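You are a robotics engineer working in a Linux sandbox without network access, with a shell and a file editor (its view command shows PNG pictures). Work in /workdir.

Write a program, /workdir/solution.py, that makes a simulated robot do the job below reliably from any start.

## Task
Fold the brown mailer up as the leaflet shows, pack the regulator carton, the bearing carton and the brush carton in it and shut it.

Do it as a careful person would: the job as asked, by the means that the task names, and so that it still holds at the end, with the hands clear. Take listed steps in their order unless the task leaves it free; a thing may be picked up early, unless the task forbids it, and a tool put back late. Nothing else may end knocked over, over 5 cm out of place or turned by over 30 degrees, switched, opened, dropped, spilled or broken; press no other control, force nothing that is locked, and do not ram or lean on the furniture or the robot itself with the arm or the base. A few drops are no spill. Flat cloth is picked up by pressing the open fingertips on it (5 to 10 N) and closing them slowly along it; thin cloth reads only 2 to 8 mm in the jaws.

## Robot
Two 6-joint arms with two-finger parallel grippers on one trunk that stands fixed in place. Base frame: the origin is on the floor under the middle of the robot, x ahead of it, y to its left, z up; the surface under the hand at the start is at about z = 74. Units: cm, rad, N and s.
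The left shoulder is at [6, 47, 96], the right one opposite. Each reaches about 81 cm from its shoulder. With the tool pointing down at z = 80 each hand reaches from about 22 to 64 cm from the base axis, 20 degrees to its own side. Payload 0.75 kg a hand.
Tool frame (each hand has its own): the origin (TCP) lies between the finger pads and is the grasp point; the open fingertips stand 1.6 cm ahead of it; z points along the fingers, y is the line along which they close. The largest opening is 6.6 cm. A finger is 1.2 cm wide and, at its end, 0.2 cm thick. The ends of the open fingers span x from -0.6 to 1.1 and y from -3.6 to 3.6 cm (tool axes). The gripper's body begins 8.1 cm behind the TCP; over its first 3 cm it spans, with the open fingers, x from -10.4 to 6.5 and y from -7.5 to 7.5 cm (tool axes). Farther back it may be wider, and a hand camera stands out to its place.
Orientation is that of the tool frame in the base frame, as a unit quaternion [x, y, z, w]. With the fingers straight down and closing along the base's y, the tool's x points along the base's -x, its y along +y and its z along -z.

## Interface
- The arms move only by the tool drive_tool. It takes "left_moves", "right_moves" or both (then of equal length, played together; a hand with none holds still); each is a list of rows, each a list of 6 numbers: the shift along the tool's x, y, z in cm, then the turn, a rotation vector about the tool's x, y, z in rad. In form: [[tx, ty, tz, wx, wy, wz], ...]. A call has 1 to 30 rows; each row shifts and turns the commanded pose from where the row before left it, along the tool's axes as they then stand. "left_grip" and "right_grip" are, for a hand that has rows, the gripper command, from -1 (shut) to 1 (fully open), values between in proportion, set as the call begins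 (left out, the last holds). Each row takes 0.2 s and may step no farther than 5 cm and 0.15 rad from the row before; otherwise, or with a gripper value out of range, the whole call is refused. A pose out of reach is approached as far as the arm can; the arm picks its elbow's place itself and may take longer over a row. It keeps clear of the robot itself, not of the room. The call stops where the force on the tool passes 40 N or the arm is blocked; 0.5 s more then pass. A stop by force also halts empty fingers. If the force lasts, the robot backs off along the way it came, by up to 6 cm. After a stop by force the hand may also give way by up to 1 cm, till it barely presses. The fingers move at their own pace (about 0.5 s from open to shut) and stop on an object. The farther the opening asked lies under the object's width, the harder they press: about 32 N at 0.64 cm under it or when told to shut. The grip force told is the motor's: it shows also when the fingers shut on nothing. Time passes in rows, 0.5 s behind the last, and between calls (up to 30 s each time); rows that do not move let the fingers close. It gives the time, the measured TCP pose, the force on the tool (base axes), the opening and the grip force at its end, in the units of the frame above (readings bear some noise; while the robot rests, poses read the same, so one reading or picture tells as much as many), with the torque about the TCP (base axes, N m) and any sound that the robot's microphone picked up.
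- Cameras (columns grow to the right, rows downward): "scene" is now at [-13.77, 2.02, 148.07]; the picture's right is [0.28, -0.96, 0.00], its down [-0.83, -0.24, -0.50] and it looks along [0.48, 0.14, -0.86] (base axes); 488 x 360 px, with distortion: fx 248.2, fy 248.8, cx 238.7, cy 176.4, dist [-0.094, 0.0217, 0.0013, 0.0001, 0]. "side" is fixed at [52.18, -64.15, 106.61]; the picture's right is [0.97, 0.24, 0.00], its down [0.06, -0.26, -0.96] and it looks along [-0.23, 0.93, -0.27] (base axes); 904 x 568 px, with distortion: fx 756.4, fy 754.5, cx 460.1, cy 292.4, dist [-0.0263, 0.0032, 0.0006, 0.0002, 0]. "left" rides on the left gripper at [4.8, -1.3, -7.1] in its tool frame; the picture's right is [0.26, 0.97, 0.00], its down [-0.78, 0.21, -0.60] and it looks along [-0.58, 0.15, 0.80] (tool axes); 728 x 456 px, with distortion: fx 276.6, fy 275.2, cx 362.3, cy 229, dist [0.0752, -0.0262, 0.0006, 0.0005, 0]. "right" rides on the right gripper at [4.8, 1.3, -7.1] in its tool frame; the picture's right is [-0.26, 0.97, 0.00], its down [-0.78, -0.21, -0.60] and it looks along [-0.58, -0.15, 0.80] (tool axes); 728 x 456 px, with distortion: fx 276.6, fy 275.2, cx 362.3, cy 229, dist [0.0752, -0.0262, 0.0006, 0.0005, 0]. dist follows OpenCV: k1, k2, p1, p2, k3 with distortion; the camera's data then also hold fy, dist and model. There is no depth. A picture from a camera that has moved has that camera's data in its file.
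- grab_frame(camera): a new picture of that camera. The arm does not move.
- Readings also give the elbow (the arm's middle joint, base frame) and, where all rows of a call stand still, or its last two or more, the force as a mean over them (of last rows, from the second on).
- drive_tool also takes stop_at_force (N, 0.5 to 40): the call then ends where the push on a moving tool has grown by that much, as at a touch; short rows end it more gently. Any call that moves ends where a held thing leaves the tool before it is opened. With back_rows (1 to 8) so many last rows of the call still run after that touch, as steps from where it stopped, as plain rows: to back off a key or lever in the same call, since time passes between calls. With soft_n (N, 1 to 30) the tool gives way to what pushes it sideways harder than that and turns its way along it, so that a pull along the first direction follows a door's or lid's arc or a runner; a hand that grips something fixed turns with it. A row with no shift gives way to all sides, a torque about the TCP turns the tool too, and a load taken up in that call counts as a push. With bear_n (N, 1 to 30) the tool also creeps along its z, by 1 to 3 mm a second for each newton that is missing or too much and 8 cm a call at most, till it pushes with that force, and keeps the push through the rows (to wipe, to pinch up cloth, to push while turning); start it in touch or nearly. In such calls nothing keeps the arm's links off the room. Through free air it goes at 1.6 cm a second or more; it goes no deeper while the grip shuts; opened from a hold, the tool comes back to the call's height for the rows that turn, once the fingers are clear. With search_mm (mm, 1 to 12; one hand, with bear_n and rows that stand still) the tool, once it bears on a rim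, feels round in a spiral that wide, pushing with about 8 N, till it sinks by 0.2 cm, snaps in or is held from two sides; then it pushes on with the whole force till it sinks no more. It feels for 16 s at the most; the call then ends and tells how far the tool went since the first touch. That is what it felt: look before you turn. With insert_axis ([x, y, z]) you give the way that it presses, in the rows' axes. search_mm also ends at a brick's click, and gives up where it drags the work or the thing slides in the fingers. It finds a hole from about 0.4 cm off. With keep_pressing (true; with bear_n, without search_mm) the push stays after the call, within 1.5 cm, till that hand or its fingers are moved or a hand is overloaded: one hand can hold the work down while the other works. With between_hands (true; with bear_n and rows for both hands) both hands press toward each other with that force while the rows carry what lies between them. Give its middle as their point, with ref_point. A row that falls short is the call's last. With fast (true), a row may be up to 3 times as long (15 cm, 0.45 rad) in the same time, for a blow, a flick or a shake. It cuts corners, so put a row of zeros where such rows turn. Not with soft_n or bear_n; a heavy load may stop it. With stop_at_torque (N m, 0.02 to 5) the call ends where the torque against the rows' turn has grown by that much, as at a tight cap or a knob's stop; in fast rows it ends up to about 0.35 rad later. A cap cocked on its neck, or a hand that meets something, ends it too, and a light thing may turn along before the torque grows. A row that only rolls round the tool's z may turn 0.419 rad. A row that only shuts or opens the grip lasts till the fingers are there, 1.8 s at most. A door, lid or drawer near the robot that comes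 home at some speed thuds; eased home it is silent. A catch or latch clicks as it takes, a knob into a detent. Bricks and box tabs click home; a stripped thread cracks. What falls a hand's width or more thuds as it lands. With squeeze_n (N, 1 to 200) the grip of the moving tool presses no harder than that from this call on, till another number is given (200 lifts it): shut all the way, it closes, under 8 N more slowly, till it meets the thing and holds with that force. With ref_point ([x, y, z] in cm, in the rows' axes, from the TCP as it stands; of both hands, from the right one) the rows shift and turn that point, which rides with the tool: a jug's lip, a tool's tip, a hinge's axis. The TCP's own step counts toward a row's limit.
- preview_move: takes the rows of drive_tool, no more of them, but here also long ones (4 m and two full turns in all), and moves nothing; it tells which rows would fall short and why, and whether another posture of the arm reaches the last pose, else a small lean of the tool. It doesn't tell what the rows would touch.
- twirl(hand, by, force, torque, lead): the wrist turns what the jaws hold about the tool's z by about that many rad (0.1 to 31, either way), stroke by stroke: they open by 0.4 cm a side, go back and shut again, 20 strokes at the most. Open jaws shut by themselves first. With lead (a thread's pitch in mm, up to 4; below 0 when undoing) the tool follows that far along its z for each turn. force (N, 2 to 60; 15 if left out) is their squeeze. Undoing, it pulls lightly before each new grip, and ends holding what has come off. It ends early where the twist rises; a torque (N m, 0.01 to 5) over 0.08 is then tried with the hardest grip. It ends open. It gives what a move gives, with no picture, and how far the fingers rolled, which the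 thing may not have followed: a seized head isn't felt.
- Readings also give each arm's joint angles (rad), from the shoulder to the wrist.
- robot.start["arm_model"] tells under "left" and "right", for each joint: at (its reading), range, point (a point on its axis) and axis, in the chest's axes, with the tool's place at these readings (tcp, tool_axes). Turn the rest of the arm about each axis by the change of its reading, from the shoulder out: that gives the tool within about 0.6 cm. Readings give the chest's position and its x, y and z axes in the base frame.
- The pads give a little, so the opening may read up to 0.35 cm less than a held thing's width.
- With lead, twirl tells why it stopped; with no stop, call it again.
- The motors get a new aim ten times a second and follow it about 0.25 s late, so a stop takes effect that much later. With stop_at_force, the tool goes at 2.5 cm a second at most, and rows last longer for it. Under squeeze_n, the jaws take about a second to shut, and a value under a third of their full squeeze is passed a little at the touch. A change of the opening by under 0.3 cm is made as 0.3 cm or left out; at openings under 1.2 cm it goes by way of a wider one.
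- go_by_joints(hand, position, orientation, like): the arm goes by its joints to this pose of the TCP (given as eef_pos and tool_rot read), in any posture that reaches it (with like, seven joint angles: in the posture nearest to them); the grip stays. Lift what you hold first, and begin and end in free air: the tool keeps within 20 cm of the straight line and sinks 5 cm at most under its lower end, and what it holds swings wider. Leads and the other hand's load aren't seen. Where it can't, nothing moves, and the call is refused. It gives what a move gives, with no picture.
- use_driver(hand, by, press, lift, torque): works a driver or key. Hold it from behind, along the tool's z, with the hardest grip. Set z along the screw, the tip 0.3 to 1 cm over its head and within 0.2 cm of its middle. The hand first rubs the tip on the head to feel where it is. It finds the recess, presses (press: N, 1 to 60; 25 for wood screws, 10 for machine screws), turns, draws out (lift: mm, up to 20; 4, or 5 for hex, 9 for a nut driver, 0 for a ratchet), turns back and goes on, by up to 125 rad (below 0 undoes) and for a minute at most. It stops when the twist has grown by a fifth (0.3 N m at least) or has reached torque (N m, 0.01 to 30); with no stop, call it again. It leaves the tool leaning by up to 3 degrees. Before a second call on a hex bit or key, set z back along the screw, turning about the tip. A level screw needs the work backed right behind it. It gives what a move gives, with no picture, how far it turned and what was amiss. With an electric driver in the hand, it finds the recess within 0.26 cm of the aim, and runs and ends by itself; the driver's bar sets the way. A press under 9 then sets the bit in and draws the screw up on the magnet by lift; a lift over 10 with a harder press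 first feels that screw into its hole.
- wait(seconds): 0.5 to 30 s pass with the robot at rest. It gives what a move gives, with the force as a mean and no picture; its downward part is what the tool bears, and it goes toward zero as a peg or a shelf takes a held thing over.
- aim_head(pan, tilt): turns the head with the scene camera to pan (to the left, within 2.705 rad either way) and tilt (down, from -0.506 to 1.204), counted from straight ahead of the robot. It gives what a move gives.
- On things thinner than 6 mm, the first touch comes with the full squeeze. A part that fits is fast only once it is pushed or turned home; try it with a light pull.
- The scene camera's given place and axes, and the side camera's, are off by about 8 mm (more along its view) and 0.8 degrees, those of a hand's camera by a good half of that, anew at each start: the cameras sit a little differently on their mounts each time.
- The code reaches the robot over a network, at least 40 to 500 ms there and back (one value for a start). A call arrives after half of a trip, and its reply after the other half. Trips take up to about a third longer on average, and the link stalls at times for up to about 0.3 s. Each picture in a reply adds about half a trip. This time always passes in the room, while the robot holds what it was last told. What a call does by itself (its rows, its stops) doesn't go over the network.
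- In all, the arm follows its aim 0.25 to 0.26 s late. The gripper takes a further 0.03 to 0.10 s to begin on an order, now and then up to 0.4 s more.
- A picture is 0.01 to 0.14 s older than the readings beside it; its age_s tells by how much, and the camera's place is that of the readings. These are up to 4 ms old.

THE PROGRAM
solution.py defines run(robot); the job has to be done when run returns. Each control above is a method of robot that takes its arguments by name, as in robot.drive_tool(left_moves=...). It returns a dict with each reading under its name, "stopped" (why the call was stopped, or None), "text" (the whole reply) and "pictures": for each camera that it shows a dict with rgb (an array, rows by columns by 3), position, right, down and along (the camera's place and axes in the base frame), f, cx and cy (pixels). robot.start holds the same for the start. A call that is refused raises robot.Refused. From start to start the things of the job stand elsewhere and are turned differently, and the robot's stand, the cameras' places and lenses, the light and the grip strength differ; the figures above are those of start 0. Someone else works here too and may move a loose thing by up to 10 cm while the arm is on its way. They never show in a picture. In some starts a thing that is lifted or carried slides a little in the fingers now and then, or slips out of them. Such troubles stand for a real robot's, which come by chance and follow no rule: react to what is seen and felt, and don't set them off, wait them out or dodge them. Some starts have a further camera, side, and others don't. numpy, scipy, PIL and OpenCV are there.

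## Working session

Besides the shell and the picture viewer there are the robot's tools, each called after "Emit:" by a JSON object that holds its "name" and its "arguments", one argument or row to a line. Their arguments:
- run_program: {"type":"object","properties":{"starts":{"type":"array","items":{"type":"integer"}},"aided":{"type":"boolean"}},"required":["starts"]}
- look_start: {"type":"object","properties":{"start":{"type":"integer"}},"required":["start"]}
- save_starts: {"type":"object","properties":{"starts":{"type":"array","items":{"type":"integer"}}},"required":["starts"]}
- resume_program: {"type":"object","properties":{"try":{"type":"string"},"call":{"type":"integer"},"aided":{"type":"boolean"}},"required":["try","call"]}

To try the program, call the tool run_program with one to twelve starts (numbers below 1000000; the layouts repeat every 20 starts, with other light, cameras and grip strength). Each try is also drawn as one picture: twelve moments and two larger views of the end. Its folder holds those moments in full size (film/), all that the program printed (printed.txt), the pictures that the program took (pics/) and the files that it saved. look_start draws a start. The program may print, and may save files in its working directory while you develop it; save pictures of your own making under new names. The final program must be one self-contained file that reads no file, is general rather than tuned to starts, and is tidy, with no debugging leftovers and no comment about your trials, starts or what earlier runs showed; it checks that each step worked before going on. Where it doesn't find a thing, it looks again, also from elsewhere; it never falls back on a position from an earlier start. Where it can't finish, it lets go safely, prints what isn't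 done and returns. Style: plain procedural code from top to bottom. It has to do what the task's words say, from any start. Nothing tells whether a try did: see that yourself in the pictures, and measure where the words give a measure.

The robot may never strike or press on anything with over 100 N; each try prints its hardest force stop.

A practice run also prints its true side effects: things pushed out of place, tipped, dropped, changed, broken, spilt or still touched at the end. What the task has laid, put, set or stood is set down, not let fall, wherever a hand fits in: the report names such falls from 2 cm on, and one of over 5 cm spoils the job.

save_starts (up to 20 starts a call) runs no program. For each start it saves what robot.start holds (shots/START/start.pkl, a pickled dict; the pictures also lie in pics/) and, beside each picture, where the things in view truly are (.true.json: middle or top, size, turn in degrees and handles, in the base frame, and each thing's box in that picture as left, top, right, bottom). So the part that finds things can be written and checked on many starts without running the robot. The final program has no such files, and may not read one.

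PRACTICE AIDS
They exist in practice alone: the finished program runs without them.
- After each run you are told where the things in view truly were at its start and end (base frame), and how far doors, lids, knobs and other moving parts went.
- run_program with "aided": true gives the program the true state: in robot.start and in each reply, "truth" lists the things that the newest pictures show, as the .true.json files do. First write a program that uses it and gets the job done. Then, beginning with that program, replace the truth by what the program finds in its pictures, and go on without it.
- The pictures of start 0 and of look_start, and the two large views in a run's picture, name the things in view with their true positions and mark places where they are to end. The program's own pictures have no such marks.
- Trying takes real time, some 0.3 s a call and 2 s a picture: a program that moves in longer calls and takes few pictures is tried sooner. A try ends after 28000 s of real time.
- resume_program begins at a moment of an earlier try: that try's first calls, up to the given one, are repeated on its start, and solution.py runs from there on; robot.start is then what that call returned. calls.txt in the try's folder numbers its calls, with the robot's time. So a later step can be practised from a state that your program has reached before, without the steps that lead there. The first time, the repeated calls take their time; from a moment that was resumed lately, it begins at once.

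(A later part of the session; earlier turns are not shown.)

```bash
cd /workdir && sed -n 1,520p mailer.py
```

```text
"""Fold a mailer up from its flat blank, pack three cartons in it and shut it.

Units are cm, N and degrees; joint angles and yaws are in rad.
A pose is (fingertip, rotation) or (fingertip, rotation, force that the hand is to exert).
A place on the bench is (x, y, yaw). The mailer's own frame has its origin on the bench under the
middle of the base, with u to the right, v toward the lid and z up.
"""
import re
from itertools import product

import cv2
import numpy as np
from scipy.ndimage import map_coordinates
from scipy.optimize import least_squares, minimize
from scipy.spatial import cKDTree
from scipy.spatial.transform import Rotation

S = {}  # What is known about the robot and the bench; begin() lists the entries.


class Stuck(Exception):
    """A step cannot be done."""


# ---------------------------------------------------------------- vectors

U, V, UP = np.eye(3)


def vec(*values):
    return np.array(values, float)


def unit(v):
    return v / np.linalg.norm(v)


def cos(a):
    return np.cos(np.radians(a))


def sin(a):
    return np.sin(np.radians(a))


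def turn(axis, a):
    return Rotation.from_rotvec(np.radians(a) * unit(axis)).as_matrix()


def ry(rad):
    c, s = np.cos(rad), np.sin(rad)
    return np.array([[c, 0, s], [0, 1, 0], [-s, 0, c]])


def rz(rad):
    c, s = np.cos(rad), np.sin(rad)
    return np.array([[c, -s, 0], [s, c, 0], [0, 0, 1]])


def rotation_between(a, b):
    return Rotation.from_matrix(a.T @ b).as_rotvec()


# ---------------------------------------------------------------- the arms' kinematics

SIDE = {'left': -1.0, 'right': 1.0}
OTHER = {'left': 'right', 'right': 'left'}
UPPER_ARM, ELBOW_BEND, FOREARM, HAND, FINGERTIP = 30.594, 0.1974, 30.0, 19.97, 1.6
Q_LOW = vec(-3.05, -1.81, 0.035, -3.05, -1.83, -3.05)
Q_HIGH = vec(3.05, 1.221, 3.10, 3.05, 2.19, 3.05)
STIFFNESS = vec(80, 280, 300, 40, 130, 20)  # N m per rad
SLACK = vec(0.002, 0.010, 0.009, 0.005, 0.006, 0.004)  # how far friction holds each joint back
OPEN, SHUT = 6.6, 0.0
TABLE = 74.0


def shoulder(h):
    return vec(6, -47 * SIDE[h], 96)


def links(h, q):
    """The elbow, the wrist, and the axes of the shoulder, the forearm and the tool."""
    base = rz(SIDE[h] * q[0])
    elbow = shoulder(h) + base @ ry(q[1] + ELBOW_BEND)[:, 2] * UPPER_ARM
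    fore = base @ ry(q[1] + q[2]) @ rz(SIDE[h] * q[3])
    return elbow, elbow + fore[:, 2] * FOREARM, base, fore, fore @ ry(q[4]) @ rz(SIDE[h] * q[5])


def tcp_at(h, q):
    _, wrist, _, _, R = links(h, q)
    return wrist + R[:, 2] * HAND, R


def tip_at(h, q):
    p, R = tcp_at(h, q)
    return p + FINGERTIP * R[:, 2], R


def jacobian(h, q, p):
    elbow, wrist, base, fore, R = links(h, q)
    axes = vec(SIDE[h] * UP, base[:, 1], base[:, 1], SIDE[h] * fore[:, 2], fore[:, 1], SIDE[h] * R[:, 2])
    return np.cross(axes, p - vec(shoulder(h), shoulder(h), elbow, wrist, wrist, wrist)).T


def joints_for(h, pose, near=None):
    """Elbow-up joint angles for a pose, whatever the joints' limits; None if it is too far."""
    p, R = pose[:2]
    d = p - R[:, 2] * (HAND + FINGERTIP) - shoulder(h)
    bearing, out, far = np.arctan2(d[1], d[0]), np.hypot(d[0], d[1]), np.linalg.norm(d)
    if far > UPPER_ARM + FOREARM - 0.02:
        return None
    upper = np.arctan2(out, d[2]) - np.arccos((UPPER_ARM ** 2 + far ** 2 - FOREARM ** 2) / (2 * UPPER_ARM * far))
    fore = np.arctan2(out - UPPER_ARM * np.sin(upper), d[2] - UPPER_ARM * np.cos(upper))
    M = (rz(bearing) @ ry(fore)).T @ R
    postures = [vec(SIDE[h] * bearing, upper - ELBOW_BEND, fore - upper + ELBOW_BEND,
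                    SIDE[h] * np.arctan2(k * M[1, 2], k * M[0, 2]), k * np.arccos(np.clip(M[2, 2], -1, 1)),
                    SIDE[h] * np.arctan2(k * M[2, 1], -k * M[2, 0])) for k in (1, -1)]
    return postures[0] if near is None else min(postures, key=lambda q: abs(q - near).sum())


def solve(h, pose, near=None):
    """Joint angles within the limits for a pose; the tool may lean a little to get there."""
    low, high = Q_LOW + S['offset'][h] + 0.02, Q_HIGH + S['offset'][h] - 0.02
    q = joints_for(h, pose, near)
    if q is not None and (q > low).all() and (q < high).all() and (near is None or abs(q - near).max() < 1):
        return q

    def miss(q):
        p, R = tip_at(h, q)
        return np.r_[p - pose[0], 2 * rotation_between(R, pose[1])]

    closer = joints_for(h, (pose[0] + 4 * unit(shoulder(h) - pose[0]), pose[1]))
    for guess in [g for g in (near, q, closer) if g is not None][:1]:
        fit = least_squares(miss, np.clip(guess, low, high), bounds=(low, high))
        if np.linalg.norm(fit.fun) < 0.36:
            return fit.x
    raise Stuck(f'the {h} hand cannot reach {pose[0].round(1)}')


def reaches(h, pose, spare=1.5):
    """Whether a pose lies well within the arm's reach, with the wrist bent."""
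    q = joints_for(h, pose)
    return (q is not None and (q > Q_LOW + 0.1).all() and (q < Q_HIGH - 0.08).all() and q[4] > 0.28
            and np.linalg.norm(links(h, q)[1] - shoulder(h)) < UPPER_ARM + FOREARM - spare)


# ---------------------------------------------------------------- moving the arms

def read_pose(h):
    return vec(*S['reading'][h + '_eef_pos']), Rotation.from_quat(S['reading'][h + '_tool_rot']).as_matrix()


def width(h):
    return S['reading'][h + '_grip_width']


def pinches_card(h):
    return 0.05 < width(h) < 0.6


def joints(h):
    """The true joint angles: the readings and the offsets that the cameras have shown."""
    q = vec(*S['reading'][h + '_joint angles'])[[0, 1, 3, 4, 5, 6]]
    p = tcp_at(h, q)[0]
    return q + np.linalg.pinv(jacobian(h, q, p), 0.05) @ (read_pose(h)[0] - p) + S['offset'][h]


def tip(h):
    return tip_at(h, joints(h))


def aim(h):
    return (*tip_at(h, S['aim'][h]), S['push'][h])


def force_of(pose):
    return pose[2] if len(pose) > 2 else np.zeros(3)


def between(a, b, share):
    R = a[1] @ Rotation.from_rotvec(rotation_between(a[1], b[1]) * share).as_matrix()
    return a[0] + (b[0] - a[0]) * share, R, force_of(a) + (force_of(b) - force_of(a)) * share


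def lifted(pose, up, back=0):
    return pose[0] + UP * up - pose[1][:, 2] * back, pose[1]


def take_stock(h):
    """Go on from where the hand is, as the robot does after a stop."""
    S['aim'][h], S['command'][h] = joints(h), read_pose(h)
    S['lead'][h], S['push'][h] = np.zeros(6), np.zeros(3)


def fill_in(h, path, step):
    """One pose for each row along a path."""
    poses = [aim(h)]
    for goal in path:
        start = poses[-1]
        shift = np.linalg.norm(goal[0] - start[0]) / step
        load = np.linalg.norm((force_of(goal) - force_of(start)) * (1, 1, 0.5)) / 7
        twist = np.linalg.norm(rotation_between(start[1], goal[1])) / 0.105
        count = int(np.ceil(max(1, shift + load, twist)))
        poses += [between(start, goal, (i + 1) / count) for i in range(count)]
    return poses[1:]


def plan_rows(h, poses):
    """(joints, lead, command, force) for now and for each pose.

    The command runs ahead of the joints' friction and bends their springs by the force wanted.
    """
    plan = [(S['aim'][h], S['lead'][h], S['command'][h], S['push'][h])]
    for pose in poses:
        before, lead = plan[-1][:2]
        q = solve(h, pose, before)
        lead = np.clip(lead + 4 * (q - before), -SLACK, SLACK)
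        flex = jacobian(h, q, pose[0]).T @ pose[2] / 100 / STIFFNESS
        plan.append((q, lead, tcp_at(h, q + lead + flex - S['offset'][h]), pose[2]))
    return plan


def drive(h, commands, options):
    """Send one call through these commanded poses, and tell why it ended early, if it did."""
    rows = [np.r_[a[1].T @ (b[0] - a[0]), rotation_between(a[1], b[1])].round(5).tolist()
            for a, b in zip(commands, commands[1:])]
    reply = S['robot'].drive_tool(**{h + '_moves': rows}, **options)
    S['reading'] = reply
    S['clicks'] += reply['text'].count('click')
    return reply['text'] if reply['stopped'] or 'short by' in reply['text'] else None


def move(h, path, jaws=None, step=3.0, free=False, **options):
    """Move along a list of poses, by step cm a row, and tell whether the hand got through.

    jaws is the opening to take. A move that ends in free air also learns how far the arm sags.
    """
    poses = fill_in(h, path, step)
    plan = plan_rows(h, poses)
    if jaws is not None:
        options[h + '_grip'] = min(1.0, 2 * jaws / OPEN - 1)
    for first in range(0, len(poses), 30):
        part = plan[first:first + 31]
        try:
            stop = drive(h, [row[2] for row in part], options)
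        except S['robot'].Refused:
            return False
        if stop:
            take_stock(h)
            row = re.search(r'in row (\d+).*held thing left', stop)
            if row:
                return move(h, poses[first + int(row[1]) - 1:], jaws, step, free, **options)
            if 'force on the tool' in stop and S['push'][OTHER[h]].any():
                hold = aim(OTHER[h])
                take_stock(OTHER[h])
                move(OTHER[h], [hold], step=0.5)
            return False
        S['aim'][h], S['lead'][h], S['command'][h], S['push'][h] = part[-1]
    if free:
        S['command'][h] = between(S['command'][h], tcp_at(h, joints(h) - S['offset'][h] + S['lead'][h]), 0.7)[:2]
    return True


def swing(h, a, b, stride=0.11):
    """The poses on the straight way from one set of joint angles to another."""
    return [tip_at(h, q) for q in np.linspace(a, b, 2 + int(abs(b - a).max() / stride))[1:]]


def goto(h, pose, jaws=None):
    move(h, swing(h, S['aim'][h], solve(h, pose)) + [pose[:2]], jaws, step=4.0, free=True)


def descend(h, pose, heights, jaws=None):
    for height in heights:
        move(h, [lifted(pose, height)], jaws, step=1.0, free=True)


def track(h, path, step=0.8):
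    """Follow a path pose by pose, and make up for how far the hand lags."""
    extra = np.zeros(3)
    for p, R, _ in path:
        move(h, [(p + extra, R)], step=step)
        extra = extra + 0.8 * (p - tip(h)[0])
        extra *= 2 / max(2, np.linalg.norm(extra))


def press(h, force):
    """Press with a force from where the fingers are."""
    S['aim'][h], S['lead'][h] = joints(h), np.zeros(6)
    move(h, [(*tip(h), force)])


def lift_off(h, height):
    move(h, [tip(h), lifted(tip(h), height)], free=True)


def pinch(h, pose, rows=5):
    move(h, [pose] * rows, SHUT)
    return pinches_card(h)


# ---------------------------------------------------------------- the tool's attitudes

def tool(h, yaw, tilt, roll=0):
    """Fingers tilted from the vertical so that they point in from the hand's own side of the mailer."""
    s = SIDE[h]
    z = -vec(s * cos(yaw) * sin(tilt), sin(yaw) * sin(tilt), cos(tilt))
    x = vec(s * sin(yaw), -cos(yaw), 0)
    return np.column_stack([x, np.cross(z, x), z]) @ rz(np.radians(-s * roll))


def leaning(out, tilt, mount, aside=0):
    """Fingers that close along out and lean toward it, the gripper's bulky side toward mount."""
    z = -(out * sin(tilt) + UP * cos(tilt))
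    x = np.cross(UP, out)
    x = -x * np.sign(x @ mount)
    return turn(np.cross(UP, -x), aside) @ np.column_stack([x, np.cross(z, x), z])


def pointing(back, mount):
    """Fingers that point away from back, the gripper's bulky side toward mount."""
    z = -unit(back)
    x = -unit(mount - z * (mount @ z))
    return np.column_stack([x, np.cross(z, x), z])


def across(R, out):
    """The direction from the finger that lies toward out to the other one."""
    return -R[:, 1] * np.sign(R[:, 1] @ out)


def swung(pose, hinge, axis, a):
    M = turn(axis, a)
    return hinge + M @ (pose[0] - hinge), M @ pose[1]


# ---------------------------------------------------------------- the mailer and the cartons

CARTONS = {'regulator': (8.5, 5.2, 2.0), 'bearing': (4.6, 4.6, 1.7), 'brush': (6.2, 3.6, 1.6)}
MID_CARD = 0.15
WALL_V, TUCK_V = 5.65, 23.51  # the hinges of the front and back walls, and of the tuck flap


def draw_blank():
    """Each panel's parent, a point of its hinge, the way from there into it, and its outline."""
    def whole(half):
        return half + [(-u, v) for u, v in half[::-1]]

    panels = {
        'base': (None, (0, 0), (0, 1), whole([(8.82, -5.65), (8.82, 5.65)])),
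        'front': ('base', (0, -5.65), (0, -1),
                  whole([(8.5, -5.65), (8.5, -12.55), (1.05, -12.55), (0.7, -11.8), (0.1, -11.5)])),
        'back': ('base', (0, 5.65), (0, 1), whole([(8.5, 5.65), (8.5, 12.55)])),
        'lid': ('back', (0, 12.55), (0, 1), whole([(7.7, 12.55), (7.7, 23.51)])),
        'tuck': ('lid', (0, 23.51), (0, 1),
                 whole([(7.26, 23.51), (7.26, 27.4), (7.08, 28.3), (6.6, 29.05), (5.9, 29.55), (5.0, 29.72)]))}
    ear = [(8.5, 5.83), (13.8, 5.83), (13.8, 10.73), (11.35, 12.13), (8.5, 12.3)]
    wing = [(7.7, 12.7), (9.62, 13.23), (11.24, 14.37), (12.63, 15.88), (13.72, 17.49), (13.71, 20.69), (7.7, 22.8)]
    for h, s in SIDE.items():
        for name, parent, outline in (
                ('front_ear', 'front', [(u, -v) for u, v in ear]), ('back_ear', 'back', ear), ('wing', 'lid', wing),
                ('outer', 'base', [(8.82, -5.78), (15.72, -5.78), (15.72, 5.78), (8.82, 5.78)]),
                ('top', h + '_outer', [(15.72, -5.45), (16.4, -5.45), (16.4, 5.45), (15.72, 5.45)]),
                ('inner', h + '_top', [(16.4, -5.4), (23.18, -5.1), (23.18, 5.1), (16.4, 5.4)])):
            panels[f'{h}_{name}'] = parent, (s * outline[0][0], 0), (s, 0), [(s * u, v) for u, v in outline]
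    return panels


def trace_rim(outline):
    """Points along an outline, the way that it runs there, and which of them are off the corners."""
    corner = vec(*outline)
    side = np.roll(corner, -1, 0) - corner
    sense = np.sign((corner[:, 0] * side[:, 1] - corner[:, 1] * side[:, 0]).sum())
    rows = vec(*[(*(p + d * t), MID_CARD, *(d / n * sense), 0, min(t, 1 - t) * n > 0.25)
                 for p, d, n in zip(corner, side, np.linalg.norm(side, axis=1))
                 for t in np.arange(0, 1, 1 / np.ceil(n / 0.5))])
    return rows[:, :3], rows[:, 3:6], rows[:, 6] > 0


PANELS = draw_blank()
RIMS = {name: trace_rim(panel[3]) for name, panel in PANELS.items()}
LID_PANELS = ('back', 'lid', 'tuck', 'left_wing', 'right_wing', 'left_back_ear', 'right_back_ear')


def side_angles(h, outer, top, inner):
    return {h + '_outer': outer, h + '_top': top, h + '_inner': inner}


def locked_side(h):
    return {**side_angles(h, 90, 90, 90), h + '_front_ear': 90, h + '_back_ear': 90, 'front': 90}


TRAY = {**locked_side('left'), **locked_side('right'), 'back': 90}


def folded(name, angles):
    """The rotation and shift that take a panel from the flat blank to where these folds put it."""
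    parent, hinge, out, _ = PANELS[name]
    if parent is None:
        return np.eye(3), np.zeros(3)
    R0, t0 = folded(parent, angles)
    hinge = vec(*hinge, MID_CARD)
    R = turn(vec(out[1], -out[0], 0), angles.get(name, 0))
    return R0 @ R, R0 @ (hinge - R @ hinge) + t0


def placed(name, place, angles):
    R, t = folded(name, angles)
    return rz(place[2]) @ R, rz(place[2]) @ t + vec(*place[:2], TABLE)


def rim_points(name, place, angles):
    R, t = placed(name, place, angles)
    return RIMS[name][0] @ R.T + t


def at(p, R, force=(0, 0, 0)):
    """A pose that is given in the mailer's frame."""
    B = rz(S['place'][2])
    return vec(*S['place'][:2], TABLE) + B @ p, B @ R, B @ force


def local_tip(h):
    return (tip(h)[0] - vec(*S['place'][:2], TABLE)) @ rz(S['place'][2])


def cuboid(kind, spot):
    corners = vec(*product((-0.5, 0.5), (-0.5, 0.5), (0, 1))) * CARTONS[kind]
    return corners @ rz(spot[2]).T + vec(*spot[:2], TABLE)


# ---------------------------------------------------------------- reading pictures

# The estimate has 33 numbers: the mailer's place, then each camera's errors. These are the offsets of
# the arm's six joints (for a hand's camera), and the shift and turn of the camera on its mount.
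ERRORS_OF = {'left': slice(3, 15), 'right': slice(15, 27), 'scene': slice(27, 33)}
HAND_SPREAD = [0.015, 0.02, 0.02, 0.04, 0.04, 0.05] + [0.35] * 3 + [0.009] * 3
FIRST_SPREAD = vec(3, 3, 0.1, *HAND_SPREAD * 2, *[0.9] * 3, *[0.015] * 3)
GRID = np.stack([*np.meshgrid(np.arange(-5, 95, 0.5), np.arange(-65, 85, 0.5), indexing='ij'),
                 np.full((200, 300), TABLE)], -1)


def colours(rgb):
    """Sort the pixels by their colour against the bench's, and give a map for finding card edges."""
    f = cv2.GaussianBlur(rgb.astype(np.float32), (0, 0), 0.7) + 4
    red, yellow, light = np.log(f[..., 0] / f[..., 1]), np.log(f[..., 1] / f[..., 2]), f[..., 1]
    green = (abs(red - yellow + 0.38) < 0.11) & (abs(red + yellow + 0.08) < 0.3) & (light > 70)
    red0, yellow0, light0 = [np.median(c[green]) if green.sum() > 300 else usual
                             for c, usual in ((red, -0.23), (yellow, 0.15), (light, 130))]
    red, yellow, lit = red - red0, yellow - yellow0, light > 0.36 * light0
    return {'edge': f[..., 0] - np.exp(red0 + 0.185) * light,
            'bench': lit & (abs(red) < 0.12) & (abs(yellow) < 0.11),
            'card': lit & (red > 0.27) & (red < 0.6) & (yellow > 0.02) & (yellow < 0.36),
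            'label': (light > 1.25 * light0) & (red > 0.08) & (red < 0.3) & (yellow < 0.02) & (yellow > -0.3),
            'regulator': (yellow < -0.3) & (red < 0.1) & (f[..., 2] > 0.45 * light0),
            'bearing': lit & (yellow > 0.42) & (red > 0.1),
            'brush': (light > 0.3 * light0) & (red < -0.14) & (yellow > -0.02)}


def shoot(camera):
    picture = S['robot'].grab_frame(camera=camera)['pictures'][camera]
    q = joints(camera) - S['offset'][camera] if camera in SIDE else None
    return {**picture, **colours(picture['rgb']), 'camera': camera, 'q': q}


def lens(pic, errors=None):
    """A function that takes points to the picture's pixels, and the camera's true position."""
    camera = pic['camera']
    errors = S['estimate'][ERRORS_OF[camera]] if errors is None else errors
    eye = pic['position']
    mount = axes = np.column_stack([pic['right'], pic['down'], pic['along']])
    if camera in SIDE:
        (p0, R0), (p, mount) = tcp_at(camera, pic['q']), tcp_at(camera, pic['q'] + errors[:6])
        eye, axes = p + mount @ R0.T @ (eye - p0), mount @ R0.T @ axes
    eye, axes = eye + mount @ errors[-6:-3], Rotation.from_rotvec(mount @ errors[-3:]).as_matrix() @ axes
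    k1, k2, p1, p2, k3 = pic['dist']

    def project(points):
        seen = (points - eye) @ axes
        depth = np.maximum(seen[..., 2], 0.5)
        x, y = seen[..., 0] / depth, seen[..., 1] / depth
        r = np.minimum(x * x + y * y, 2.9)
        gain, within = 1 + r * (k1 + r * (k2 + r * k3)), r < 2.9
        column = x * gain + within * (2 * p1 * x * y + p2 * (r + 2 * x * x))
        row = y * gain + within * (p1 * (r + 2 * y * y) + 2 * p2 * x * y)
        return np.stack([pic['f'] * column + pic['cx'], pic['fy'] * row + pic['cy']], -1)

    return project, eye


def sample(image, pixels, outside=0.0):
    return map_coordinates(image.astype(np.float32), [pixels[..., 1], pixels[..., 0]], order=1, cval=outside)


def plan_view(pic, image, height=0):
    """A picture's content on the grid of the bench."""
    return sample(image, lens(pic)[0](GRID + height * UP))


def cell_of(points):
    return (points[..., 1::-1] - GRID[0, 0, 1::-1]) * 2


def value_at(points, chart):
    return sample(chart, cell_of(points))


def disc(cells):
    return cv2.getStructuringElement(cv2.MORPH_ELLIPSE, (cells, cells))


def silhouette(project, place, angles, shape):
    mask = np.zeros(shape, np.uint8)
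    for name in PANELS:
        cv2.fillPoly(mask, [(project(rim_points(name, place, angles)) * 4).round().astype(np.int32)], 1, shift=2)
    return mask


def misfit(pic, project, place, angles):
    """The share of the mailer's expected silhouette that the picture contradicts."""
```

```bash
cd /workdir && sed -n 520,1010p mailer.py
```

```text
    """The share of the mailer's expected silhouette that the picture contradicts."""
    mask = silhouette(project, place, angles, pic['card'].shape)
    margin = 8 if pic['camera'] in SIDE else 4
    narrow, wide = np.ones((margin + 1,) * 2), np.ones((6 * margin + 1,) * 2)
    inside, around = cv2.erode(mask, narrow) > 0, cv2.dilate(mask, wide) > cv2.dilate(mask, narrow)
    return (pic['bench'][inside].sum() + pic['card'][around].sum()) / (pic['card'][inside].sum() + 1)


def outline(project, eye, place, angles, shape, skip):
    """The points on the mailer's silhouette: their panels, places in the blank, pixels and normals."""
    parts = []
    for name, (points, along, use) in RIMS.items():
        R, t = placed(name, place, angles)
        out, to_eye = np.cross(along, UP), (eye - t) @ R - points
        points = points + np.outer(MID_CARD * np.sign(to_eye[:, 2]) * ((to_eye * out).sum(1) < 0), UP)
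        pixels, ahead, beyond = [project((points + 0.1 * d) @ R.T + t) for d in (0, along, out)]
        normals = (ahead - pixels)[:, ::-1] * (1, -1)
        normals /= np.linalg.norm(normals, axis=1)[:, None] + 1e-9
        normals *= np.sign(((beyond - pixels) * normals).sum(1))[:, None]
        if name not in skip:
            parts.append((np.full(use.sum(), name), points[use], pixels[use], normals[use]))
    names, points, pixels, normals = [np.concatenate(column) for column in zip(*parts)]
    mask = silhouette(project, place, angles, shape)
    free = ((sample(mask, pixels + 3 * normals, 1) < 0.3) & (sample(mask, pixels + 6 * normals, 1) < 0.3)
            & (sample(mask, pixels - 3 * normals) > 0.7))
    return names[free], points[free], pixels[free], normals[free]


def find_edges(pic, pixels, normals, reach):
    """Where card meets bench along each normal: whether it does, and how many pixels off."""
    offsets = np.arange(-reach - 3, reach + 3.1, 0.5)
    lines = pixels[:, None] + normals[:, None] * offsets[:, None]
    offsets, level = offsets[6:-6], sample(pic['edge'], lines)
    fitting = (sample(pic['card'], lines) > 0.5)[:, :-12] & (sample(pic['bench'], lines) > 0.5)[:, 12:]
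    drop = level[:, 4:-8] - level[:, 8:-4]
    i, j = np.arange(len(drop)), (drop * fitting * (1 - 0.4 * abs(offsets) / reach)).argmax(1)
    good = fitting[i, j] & (drop[i, j] > 5) & (j > 0) & (j < len(offsets) - 1)
    j = np.clip(j, 1, len(offsets) - 2)
    bend = np.minimum(drop[i, j - 1] - 2 * drop[i, j] + drop[i, j + 1], -1e-3)
    return good, offsets[j] + np.clip(0.25 * (drop[i, j - 1] - drop[i, j + 1]) / bend, -1, 1)


def locate(pic, loose, learn, skip):
    """Fit the mailer to a picture, as one step of a Kalman filter, and tell whether it fits.

    loose names the folds to be measured, each with its uncertainty. With learn, the errors of the
    camera and its arm are kept as well.
    """
    on_hand = pic['camera'] in SIDE
    own = np.arange(33)[ERRORS_OF[pic['camera']]]
    start = np.r_[S['place'], S['estimate'][3:], np.zeros(6), [S['angles'][name] for name in loose]]
    wobble = [0.05] * 3 + [0.003 if on_hand else 0.0003] * 3
    prior = np.diag(np.r_[np.zeros(33), wobble, list(loose.values())] ** 2)
    prior[:33, :33] = S['covariance']
    trust = np.linalg.inv(prior)

    def model(x):
        errors = x[own]
        errors[-6:] += x[33:39]
        return *lens(pic, errors), x[:3], {**S['angles'], **dict(zip(loose, x[39:]))}

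    def pixels_of(x, names, points):
        project, _, place, angles = model(x)
        world = np.zeros_like(points)
        for name in set(names):
            R, t = placed(name, place, angles)
            world[names == name] = points[names == name] @ R.T + t
        return project(world)

    x = start.copy()
    for reach in (36, 28, 20, 12, 8, 5, 3, 3) if on_hand else (8, 6, 4, 3, 2, 2):
        rim = outline(*model(x), pic['card'].shape, skip)
        good, miss = find_edges(pic, *rim[2:], reach)
        if good.sum() < 12:
            return False
        names, points, pixels, normals, miss = [column[good] for column in (*rim, miss)]
        slopes = np.zeros((len(points), len(x)))
        for i in (0, 1, 2, *own, *range(33, len(x))):
            slopes[:, i] = ((pixels_of(x + 1e-4 * np.eye(len(x))[i], names, points) - pixels) * normals).sum(1) / 1e-4
        change, scale = np.zeros(len(x)), max(0.8, reach / 5)
        for leeway in (3, 2, 1, 1, 1, 1):
            weights = 0.3 / scale ** 2 / (1 + ((miss - slopes @ change) / (scale * leeway)) ** 2)
            information = slopes.T @ (slopes * weights[:, None]) + trust
            change = np.linalg.solve(information, slopes.T @ (weights * miss) + trust @ (start - x))
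        x += change
    project, _, place, angles = model(x)
    if (abs(miss - slopes @ change) < 1.5).sum() < 20 or misfit(pic, project, place, angles) > 0.12:
        return False
    covariance = np.linalg.inv(information)
    S['place'] = place
    for name, spread in zip(loose, np.sqrt(np.diag(covariance))[39:]):
        if spread < loose[name] / 3:
            S['angles'][name] = angles[name]
    if learn:
        S['estimate'], S['covariance'] = x[:33], covariance[:33, :33]
        for h in SIDE:
            S['aim'][h] = S['aim'][h] + x[ERRORS_OF[h]][:6] - S['offset'][h]
            S['offset'][h] = x[ERRORS_OF[h]][:6]
    else:
        S['covariance'][:3, :3] = covariance[:3, :3]
    return True


def reconsider(pic, doubts):
    """Take over any of these other states of the folds that suits the picture clearly better."""
    project, before = lens(pic)[0], S['angles']

    def agreement(angles):
        inside = silhouette(project, S['place'], angles, pic['card'].shape) > 0
        return pic['card'][inside].sum() - pic['bench'][inside].sum()

    for doubt in doubts:
        if agreement({**S['angles'], **doubt}) > 1.012 * agreement(S['angles']):
            S['angles'] = {**S['angles'], **doubt}
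    return S['angles'] is not before


def unsure(shift, yaw):
    """Allow for the mailer having moved."""
    S['covariance'][:3] = 0
    S['covariance'][:, :3] = 0
    S['covariance'][:3, :3] = np.diag(vec(shift, shift, yaw) ** 2)


def find_mailer(pic, span):
    """The score and place of the best match of the mailer, turned by up to span from where it was."""
    view = cv2.copyMakeBorder(plan_view(pic, pic['card']) - plan_view(pic, pic['bench']), *[80] * 4,
                              cv2.BORDER_CONSTANT)
    eye, best = lens(pic)[1], (0, None)

    def project(points):
        on_bench = eye + (points - eye) * (TABLE - eye[2]) / (points[:, 2:] - eye[2])
        return cell_of(on_bench) - cell_of(S['place']) + 80

    for yaw in S['place'][2] + np.radians(np.arange(-span, span, 3)):
        shape = silhouette(project, vec(*S['place'][:2], yaw), S['angles'], (161, 161))
        pattern = (2.0 * shape - cv2.dilate(shape, np.ones((9, 9)))).astype(np.float32)
        score = cv2.matchTemplate(view, pattern, cv2.TM_CCORR) / shape.sum()
        cell = np.unravel_index(score.argmax(), score.shape)
        if score[cell] > best[0]:
            best = score[cell], vec(*GRID[cell][:2], yaw)
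    return best


def chart_bench(pic):
    """How far each cell of the grid lies inside the bench's edge."""
    top = (plan_view(pic, pic['bench'] | pic['card']) > 0.5).astype(np.uint8)
    _, labels, stats, _ = cv2.connectedComponentsWithStats(cv2.morphologyEx(top, cv2.MORPH_OPEN, np.ones((5, 5))))
    cells = np.argwhere(labels == 1 + stats[1:, cv2.CC_STAT_AREA].argmax())[:, ::-1].astype(np.int32)
    bench = cv2.fillConvexPoly(np.zeros_like(top), cv2.convexHull(cells), 1)
    return (cv2.distanceTransform(bench, cv2.DIST_L2, 5) - cv2.distanceTransform(1 - bench, cv2.DIST_L2, 5)) / 2


def chart_things(pic, inland):
    """A height for all else on the bench. Large white things are stands, which rise from their near edge."""
    things = (plan_view(pic, pic['bench'] | pic['card']) < 0.5).astype(np.uint8)
    things = cv2.morphologyEx(things, cv2.MORPH_OPEN, disc(4))
    white = ((plan_view(pic, pic['label']) > 0.5) & (inland > 0)).astype(np.uint8)
    white = cv2.morphologyEx(cv2.morphologyEx(white, cv2.MORPH_CLOSE, disc(3)), cv2.MORPH_OPEN, disc(3))
    stands, off_foot = np.zeros_like(white), np.ones_like(white)
    for contour in cv2.findContours(white, cv2.RETR_EXTERNAL, cv2.CHAIN_APPROX_SIMPLE)[0]:
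        if cv2.contourArea(contour) < 250:
            continue
        hull = cv2.approxPolyDP(cv2.convexHull(contour), 2, True)[:, 0]
        cv2.fillConvexPoly(stands, hull, 1)
        for a, b in zip(hull, np.roll(hull, -1, 0)):
            if unit((b - a)[::-1] * (1, -1)) @ unit(cell_of(pic['position']) - (a + b) / 2) > 0.7:
                cv2.line(off_foot, a.tolist(), b.tolist(), 0)
    tall = cv2.dilate(stands * np.minimum(1.1 * cv2.distanceTransform(off_foot, cv2.DIST_L2, 3), 28), disc(7))
    return np.maximum(2.5 * (things | stands) * (inland > 1.2), tall)


def find_carton(pic, kind, near):
    """The score and place of the best match of a carton and its label, close to near if that is given."""
    project, (length, breadth, height) = lens(pic)[0], CARTONS[kind]
    body, label = [cv2.blur(plan_view(pic, pic[colour], height), (9, 9)) for colour in (kind, 'label')]
    on_paper = cv2.blur(plan_view(pic, pic['label'] | pic['card'], height), (25, 25)) > 0.6
    hint = np.sqrt(np.maximum(body * label, 0)) * ~on_paper
    if near is not None:
        hint *= np.linalg.norm(GRID[..., :2] - near[:2], axis=-1) < 14
    if hint.max() < 0.08:
        return -1, None
    guess = GRID[np.unravel_index(hint.argmax(), hint.shape)]
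    window = project(guess + vec(*product((-7, 7), (-7, 7), (0, height))))
    low, high = np.maximum(window.min(0), 0).astype(int), np.minimum(window.max(0), pic['card'].shape[::-1]).astype(int)
    stride = max(1, int(np.sqrt(np.prod(high - low) / 6000)))
    rows, columns = np.mgrid[low[1]:high[1]:stride, low[0]:high[0]:stride].reshape(2, -1)
    other = np.any([pic[colour] for colour in ('card', *CARTONS) if colour != kind], 0) + 0.05
    as_body = (pic[kind] - 0.3 * pic['label'] - 0.6 * pic['bench'] - other)[rows, columns]
    as_label = (pic['label'] - 0.3 * pic[kind] - 1.0 * pic['bench'] - other)[rows, columns]
    pixels = np.c_[columns, rows]
    sticker = vec(*product((-0.45 * length, 0.45 * length), (-0.18 * breadth, 0.41 * breadth), (height,)))

    def hull_of(points):
        return cv2.convexHull(project(points).astype(np.float32))[:, 0]

    def covered(points):
        hull = hull_of(points)
        sides = np.roll(hull, -1, 0) - hull
        normals = sides[:, ::-1] * (1, -1) / (np.linalg.norm(sides, axis=1)[:, None] + 1e-6)
        return np.clip(0.5 - (pixels @ normals.T - (hull * normals).sum(1)).max(1) / (1.5 * stride), 0, 1)

    def cost(spot):
        label = sticker @ rz(spot[2]).T + vec(*spot[:2], TABLE)
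        return (as_body - as_label) @ covered(label) - as_body @ covered(cuboid(kind, spot))

    shifts = np.linspace(-3, 3, 5)
    seeds = sorted(vec(*guess[:2], 0) + vec(*product(shifts, shifts, np.arange(12) * np.pi / 6)), key=cost)[:4]
    if near is not None:
        seeds += [near, near + UP * np.pi]
    simplex = np.vstack([np.zeros(3), np.diag([1, 1, 0.3])])
    fits = [minimize(cost, seed, method='Nelder-Mead',
                     options={'initial_simplex': seed + simplex, 'xatol': 0.02, 'fatol': 0.5}) for seed in seeds]
    best = min(fits, key=lambda fit: fit.fun)
    return -best.fun * stride ** 2 / (cv2.contourArea(hull_of(cuboid(kind, best.x))) + 1), best.x


# ---------------------------------------------------------------- keeping clear

# The gripper from its fingertips, in the tool's axes: its corners, and balls (x, y, z, radius) that cover it.
CORNERS = vec(*[(x, y * k, z) for k in (-1, 1) for x, y, z in (
    (3.5, 7.5, -9.6), (-3.5, 7.5, -9.6), (3.5, 7.5, -12), (-3.5, 7.5, -12), (6.5, 2.8, -9.6), (6.5, 2.8, -11.6),
    (-8, 2.7, -10.9), (-12, 2.7, -10.9), (-12, 2.7, -15.6), (3, 4, -5.3), (-2.6, 4, -5.3))])
BALLS = vec((0, -3.3, -2.5, 2), (0, 3.3, -2.5, 2), (0, -3.1, -6.5, 3), (0, 3.1, -6.5, 3), (0, -4.5, -11, 3.6),
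            (0, 0, -11, 3.6), (0, 4.5, -11, 3.6), (4.1, 0, -10.6, 2.6), (-6, 0, -13, 3.3), (-9.3, 0, -13.3, 3.6),
            (0, 0, -16, 3.6), (0, 0, -21.6, 3.6))
BEAM_X, BEAM_Z = 17.7, 83.3  # the upper front edge of the robot's own beam
SQUARE = rz(-np.pi / 2)  # the axes of a mailer that faces the robot


def parked(h):
    return vec(30, -33 * SIDE[h], 96), SQUARE @ tool(h, 0, 5, 100)


def headroom(pose):
    """How far the gripper stays off the things on the bench and the robot's beam."""
    points = CORNERS @ pose[1].T + pose[0]
    off_beam = np.hypot(np.maximum(points[:, 0] - BEAM_X, 0), np.maximum(points[:, 2] - BEAM_Z, 0)) - 0.9
    return min((points[:, 2] - TABLE - value_at(points, S['heights'])).min(), off_beam.min())


def raised_panels(place=None, angles=None):
    """A search tree of the points of the mailer that stand off the bench."""
    place, angles = (S['place'], S['angles']) if place is None else (place, angles)
    rims = [rim_points(name, place, angles) for name in PANELS]
    points = np.vstack(rims + [(rim + rim.mean(0)) / 2 for rim in rims])
    return cKDTree(np.vstack([points[points[:, 2] > TABLE + 1], np.zeros(3)]))


def gap(h, pose, panels, load=0):
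    """How far the gripper, the forearm and a load of that radius stay off the mailer."""
    q = joints_for(h, pose)
    if q is None:
        return -9
    elbow, wrist = links(h, q)[:2]
    centres = np.vstack([BALLS[:, :3] @ pose[1].T + pose[0], np.linspace(wrist, elbow, 9)[1:], pose[0] + UP * load / 2])
    return (panels.query(centres)[0] - np.r_[BALLS[:, 3], [3.4] * 8, load]).min()


def travel(h, goal, jaws=None, load=0):
    """Go to a pose by the first of a few routes that is clear, or else by the clearest."""
    def high(pose, z):
        return vec(*pose[0][:2], max(pose[0][2], z)), pose[1]

    start, panels, best = aim(h)[:2], raised_panels(), (-99, [goal])
    midway = shoulder(h) + unit((start[0] + goal[0] - 2 * shoulder(h)) * (1, 1, 0)) * 42 - 6 * UP, parked(h)[1]
    for stops in ([], [high(start, 88), high(goal, 88)], [midway], [high(start, 90), parked(h)]):
        if all(reaches(h, stop, 0.5) for stop in stops):
            qs = [S['aim'][h]] + [solve(h, stop) for stop in stops + [goal]]
            path = [pose for a, b in zip(qs, qs[1:]) for pose in swing(h, a, b, 0.09)]
            worst = min(min(headroom(pose), gap(h, pose, panels, load),
                            pose[0][2] - TABLE - value_at(pose[0][None], S['heights'])[0] - load / 3) for pose in path)
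            if worst > best[0] + 0.2:
                best = worst, path
            if worst > 0.8:
                break
    return move(h, best[1] + [goal[:2]], jaws, step=4.0, free=True)


def park(h):
    if np.linalg.norm(tip(h)[0] - parked(h)[0]) > 4:
        travel(h, parked(h), OPEN)


# ---------------------------------------------------------------- looking

# Places for the mailer: where the left hand reaches its flat tuck flap, where the lid can be raised by
# that flap, where both hands reach all round it, and where both reach into the tray.
HANDY, NEAR = vec(27, 10, -1.2), vec(30, 18, -np.pi / 2)
FOLDING, PACKING = vec(38.5, 7, -np.pi / 2), vec(32.5, 2, -np.pi / 2)


def sight(camera, loose=None, doubts=(), learn=False, skip=()):
    """Take a picture and find the mailer in it, close to where it is thought to be."""
    pic = shoot(camera)
    found = locate(pic, loose or {}, learn, skip)
    return locate(pic, loose or {}, learn, skip) if reconsider(pic, doubts) else found


def search(loose=None, doubts=(), span=45, learn=False):
    """Find the mailer wherever it lies with the head's camera, turning the head if need be."""
    pan, tilt = S['robot'].start['head pan, tilt']
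    for shift in (0, 0.4, -0.4):
        if shift:
            S['robot'].aim_head(pan=pan + shift, tilt=tilt)
        pic = shoot('scene')
        score, place = find_mailer(pic, span)
        if score > 0.25:
            S['place'] = place
            unsure(1, 0.06)
            reconsider(pic, doubts)
            locate(pic, loose or {}, learn, ())
            return pic
    raise Stuck('the mailer is not to be seen')


def watch_pose(h):
    return at(vec(SIDE[h] * 21, -2.5, 15), tool(h, 0, 28, 90))


def glance(h, loose=None, doubts=(), pose=None):
    """Measure the mailer with a hand's camera from beside it. If it is not there, search and look again."""
    for attempt in (1, 2, 3):
        goto(h, at(*pose) if pose else watch_pose(h), OPEN)
        unsure(0.6, 0.04)
        if sight(h, {name: spread * attempt for name, spread in (loose or {}).items()}, doubts, learn=True):
            break
        before = S['place']
        search(loose, doubts)
        if is_at(before):
            S['place'] = before
    S['place_for'][h] = S['place']


def is_at(place):
    return np.linalg.norm((S['place'] - place) * (1, 1, 15)) < 2


def inland(u, v, place):
    """How far a point of the mailer would lie inside the bench's edge."""
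    return value_at((rz(place[2]) @ vec(u, v, 0) + place)[None], S['inland'])[0]


def survey():
    """Find the blank, calibrate both arms on it, chart the bench and choose where to work."""
    for h in sorted(SIDE, key=lambda h: tip(h)[0][1] * SIDE[h]):
        goto(h, parked(h), OPEN)
    pic = search(span=180, learn=True)
    x, y, _ = at(5 * V, np.eye(3))[0]
    for h, s in SIDE.items():
        centre = vec(np.clip(x, 33, 38), -s * np.clip(-s * y, -8, 22), TABLE)
        for u, v, distance, *attitude in ((8, 0, 21, 0, 5, 0), (2, 6, 22, 15, 42, 25), (2, -3, 24, -5, 57, 80),
                                          (13, 0, 18, 0, 12, 90), (9, -2, 15, -10, 8, 150)):
            R = SQUARE @ tool(h, *attitude)
            pose = centre + SQUARE @ vec(s * u, v, 0) - distance * R[:, 2], R
            if reaches(h, pose):
                goto(h, pose)
                if not sight(h, learn=True):
                    search()
                    sight(h, learn=True)
        goto(h, parked(h))
    S['inland'] = chart_bench(pic)
    S['things'] = S['heights'] = chart_things(pic, S['inland'])
    for name, first, shift, u, v, margin in (('folding', FOLDING, (1.7, 1.2, 0), 14.8, 0, 6),
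                                             ('packing', PACKING, (3.5, -0.3, 0), 3, -5, 5.5)):
        places = np.linspace(first, first + shift, 9)
        S[name] = next((place for place in places if inland(u, v, place) > margin), places[-1])


def spy(camera, kind, near=None):
    """A carton's place in a new picture, with the yaw closest to near's; None if it is not in view."""
    score, spot = find_carton(shoot(camera), kind, near)
    if score < (0.27 if camera in SIDE else 0):
        return None
    period = np.pi / 2 if CARTONS[kind][0] == CARTONS[kind][1] else np.pi
    return spot if near is None else spot + UP * period * round((near[2] - spot[2]) / period)


def seek(kind):
    """Find a carton anywhere on the bench: with the head's camera, else with the hands'."""
    for h in SIDE:
        park(h)
    spot = spy('scene', kind)
    for yaw, h in product((-40, -75), ('right', 'left')):
        if spot is None:
            goto(h, (parked(h)[0] + vec(6, 8 * SIDE[h], 0), SQUARE @ tool(h, yaw, 50, 90)))
            spot = spy(h, kind)
            goto(h, parked(h))
    if spot is None:
        raise Stuck(f'the {kind} carton is not to be seen')
    S['cartons'][kind] = spot


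# ---------------------------------------------------------------- handling the cartons

SLOTS = {'regulator': (-2.2, 0.1, 0.3), 'bearing': (-2.8, -1.5, 2.3), 'brush': (3.1, -0.8, 0.3)}
SKEWS = {'regulator': (0,), 'bearing': (0, -10, 10), 'brush': (0, -12, 12, -22, 22)}
PACKING_V = -1.5  # where the fingers enter the tray, so that the gripper misses the lid


def paint(chart, points, value=1):
    cv2.fillConvexPoly(chart, cv2.convexHull((cell_of(points) * 4).round().astype(np.int32)), value, shift=2)


def chart_cartons(but=None):
    S['heights'] = S['things'].copy()
    for kind, spot in S['cartons'].items():
        if kind != but:
            paint(S['heights'], cuboid(kind, spot), CARTONS[kind][2])


def footprints(kind, spots, ends=0.0, sides=0.0):
    """Points that cover a carton at each of these places, with a margin at its ends and its sides."""
    half = vec(*CARTONS[kind][:2]) / 2 + (ends, sides)
    u, v = (vec(*product(np.linspace(-1, 1, 11), np.linspace(-1, 1, 9))) * half).T
    c, s = np.cos(spots[:, 2:]), np.sin(spots[:, 2:])
    return np.stack([spots[:, :1] + c * u - s * v, spots[:, 1:2] + s * u + c * v], -1)


def on_bench(kind, spots):
    return (value_at(spots, S['inland']) > 2.8) & (value_at(footprints(kind, spots), S['inland']).min(1) > -1)


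def free_spots(kind, banned):
    """All places where a carton and the fingers beside it have room."""
    chart_cartons(but=kind)
    taken = ((S['heights'] > 0.5) | (banned > 0) | (S['inland'] < 0)).astype(np.uint8)
    free = cv2.dilate(taken, disc(int(2 * CARTONS[kind][1]) | 1)) == 0
    spots = vec(*[(x, y, yaw) for x, y, _ in GRID[::2, ::2][free[::2, ::2]] if x < 72
                  for yaw in np.radians(np.arange(-180, 180, 22.5))]).reshape(-1, 3)
    spots = spots[on_bench(kind, spots) & (value_at(footprints(kind, spots, 1.1, 1.1), banned).max(1) < 0.5)]
    return spots[value_at(footprints(kind, spots, 1.2, 2), S['heights']).max(1) < 0.5]


def astride(yaw, lean, mount, tilt=0):
    """Fingers on either side of a carton, the hand leaning along it."""
    along = rz(yaw)[:, 0]
    return turn(along, tilt) @ pointing(UP * cos(lean) + along * sin(lean), along * mount)


def over(pose):
    return lifted(pose, 3, 5)


def workable(h, pose, panels, spare=1.3):
    return all(reaches(h, p, spare) and headroom(p) > 0.9 and gap(h, p, panels) > 0.8 for p in (pose, over(pose)))


def grasp_pose(job, spot):
    """The hand's pose with the carton at this place."""
    p = vec(*spot[:2], job['height']) + job['along'] * rz(spot[2])[:, 0]
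    return p, astride(spot[2], job['lean'], job['mount'], job['tilt'])


def grasps(kind, spot):
    """The ways to take a carton, the most upright and square ones first."""
    chart_cartons(but=kind)
    panels, (length, breadth, _) = raised_panels(), CARTONS[kind]
    ways = product((0, 12, 22, 30, 38, 45), SKEWS[kind], (0, -8, 8), range(0, 360, 90 if length == breadth else 180),
                   (-1, 1), SIDE)
    for lean, skew, tilt, yaw, mount, h in sorted(ways, key=lambda way: way[0] + 2 * abs(way[1]) + 4 * abs(way[2])):
        job = dict(hand=h, lean=lean, mount=mount, tilt=tilt, height=TABLE + 0.65 + 0.5 * sin(lean),
                   along=(SLOTS[kind][1] - PACKING_V) * mount - 0.7 * sin(lean))
        p, R = job['pose'] = grasp_pose(job, spot + UP * np.radians(yaw + skew))
        fingers = p + np.outer((-1, 1), R[:, 1]) * (breadth / 2 + 0.8)
        if workable(h, job['pose'], panels) and value_at(fingers, S['heights']).max() < 1.5:
            yield job


def plan_shift(kind, spot, banned):
    """A grasp and a place near by where the carton is out of the way and can be fetched again later."""
    spots, jobs, tried = free_spots(kind, banned), [], set()
    obstacles = raised_panels(), raised_panels(S['packing'], TRAY)
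    for job in grasps(kind, spot):
        h, lean = job['hand'], job['lean']
        if (h, lean, job['mount']) in tried:
            continue
        tried.add((h, lean, job['mount']))
        to_arm = shoulder(h)[:2] - spots[:, :2]
        far = np.linalg.norm(to_arm, axis=1)
        facing = (to_arm[:, 0] * np.cos(spots[:, 2]) + to_arm[:, 1] * np.sin(spots[:, 2])) / far
        cost = np.linalg.norm(spots[:, :2] - spot[:2], axis=1) + 0.7 * np.maximum(far - 54, 0) + 0.3 * lean - 2 * facing
        order = np.argsort(cost)
        for i in order[(far < 58.5 + 21 * sin(lean) * facing)[order]][:500]:
            if all(workable(h, grasp_pose(job, spots[i]), panels, 2) for panels in obstacles):
                jobs.append(dict(job, goal=spots[i], cost=cost[i]))
                break
    return min(jobs, key=lambda job: job['cost'], default=None)


def plan_rake(kind, spot):
```

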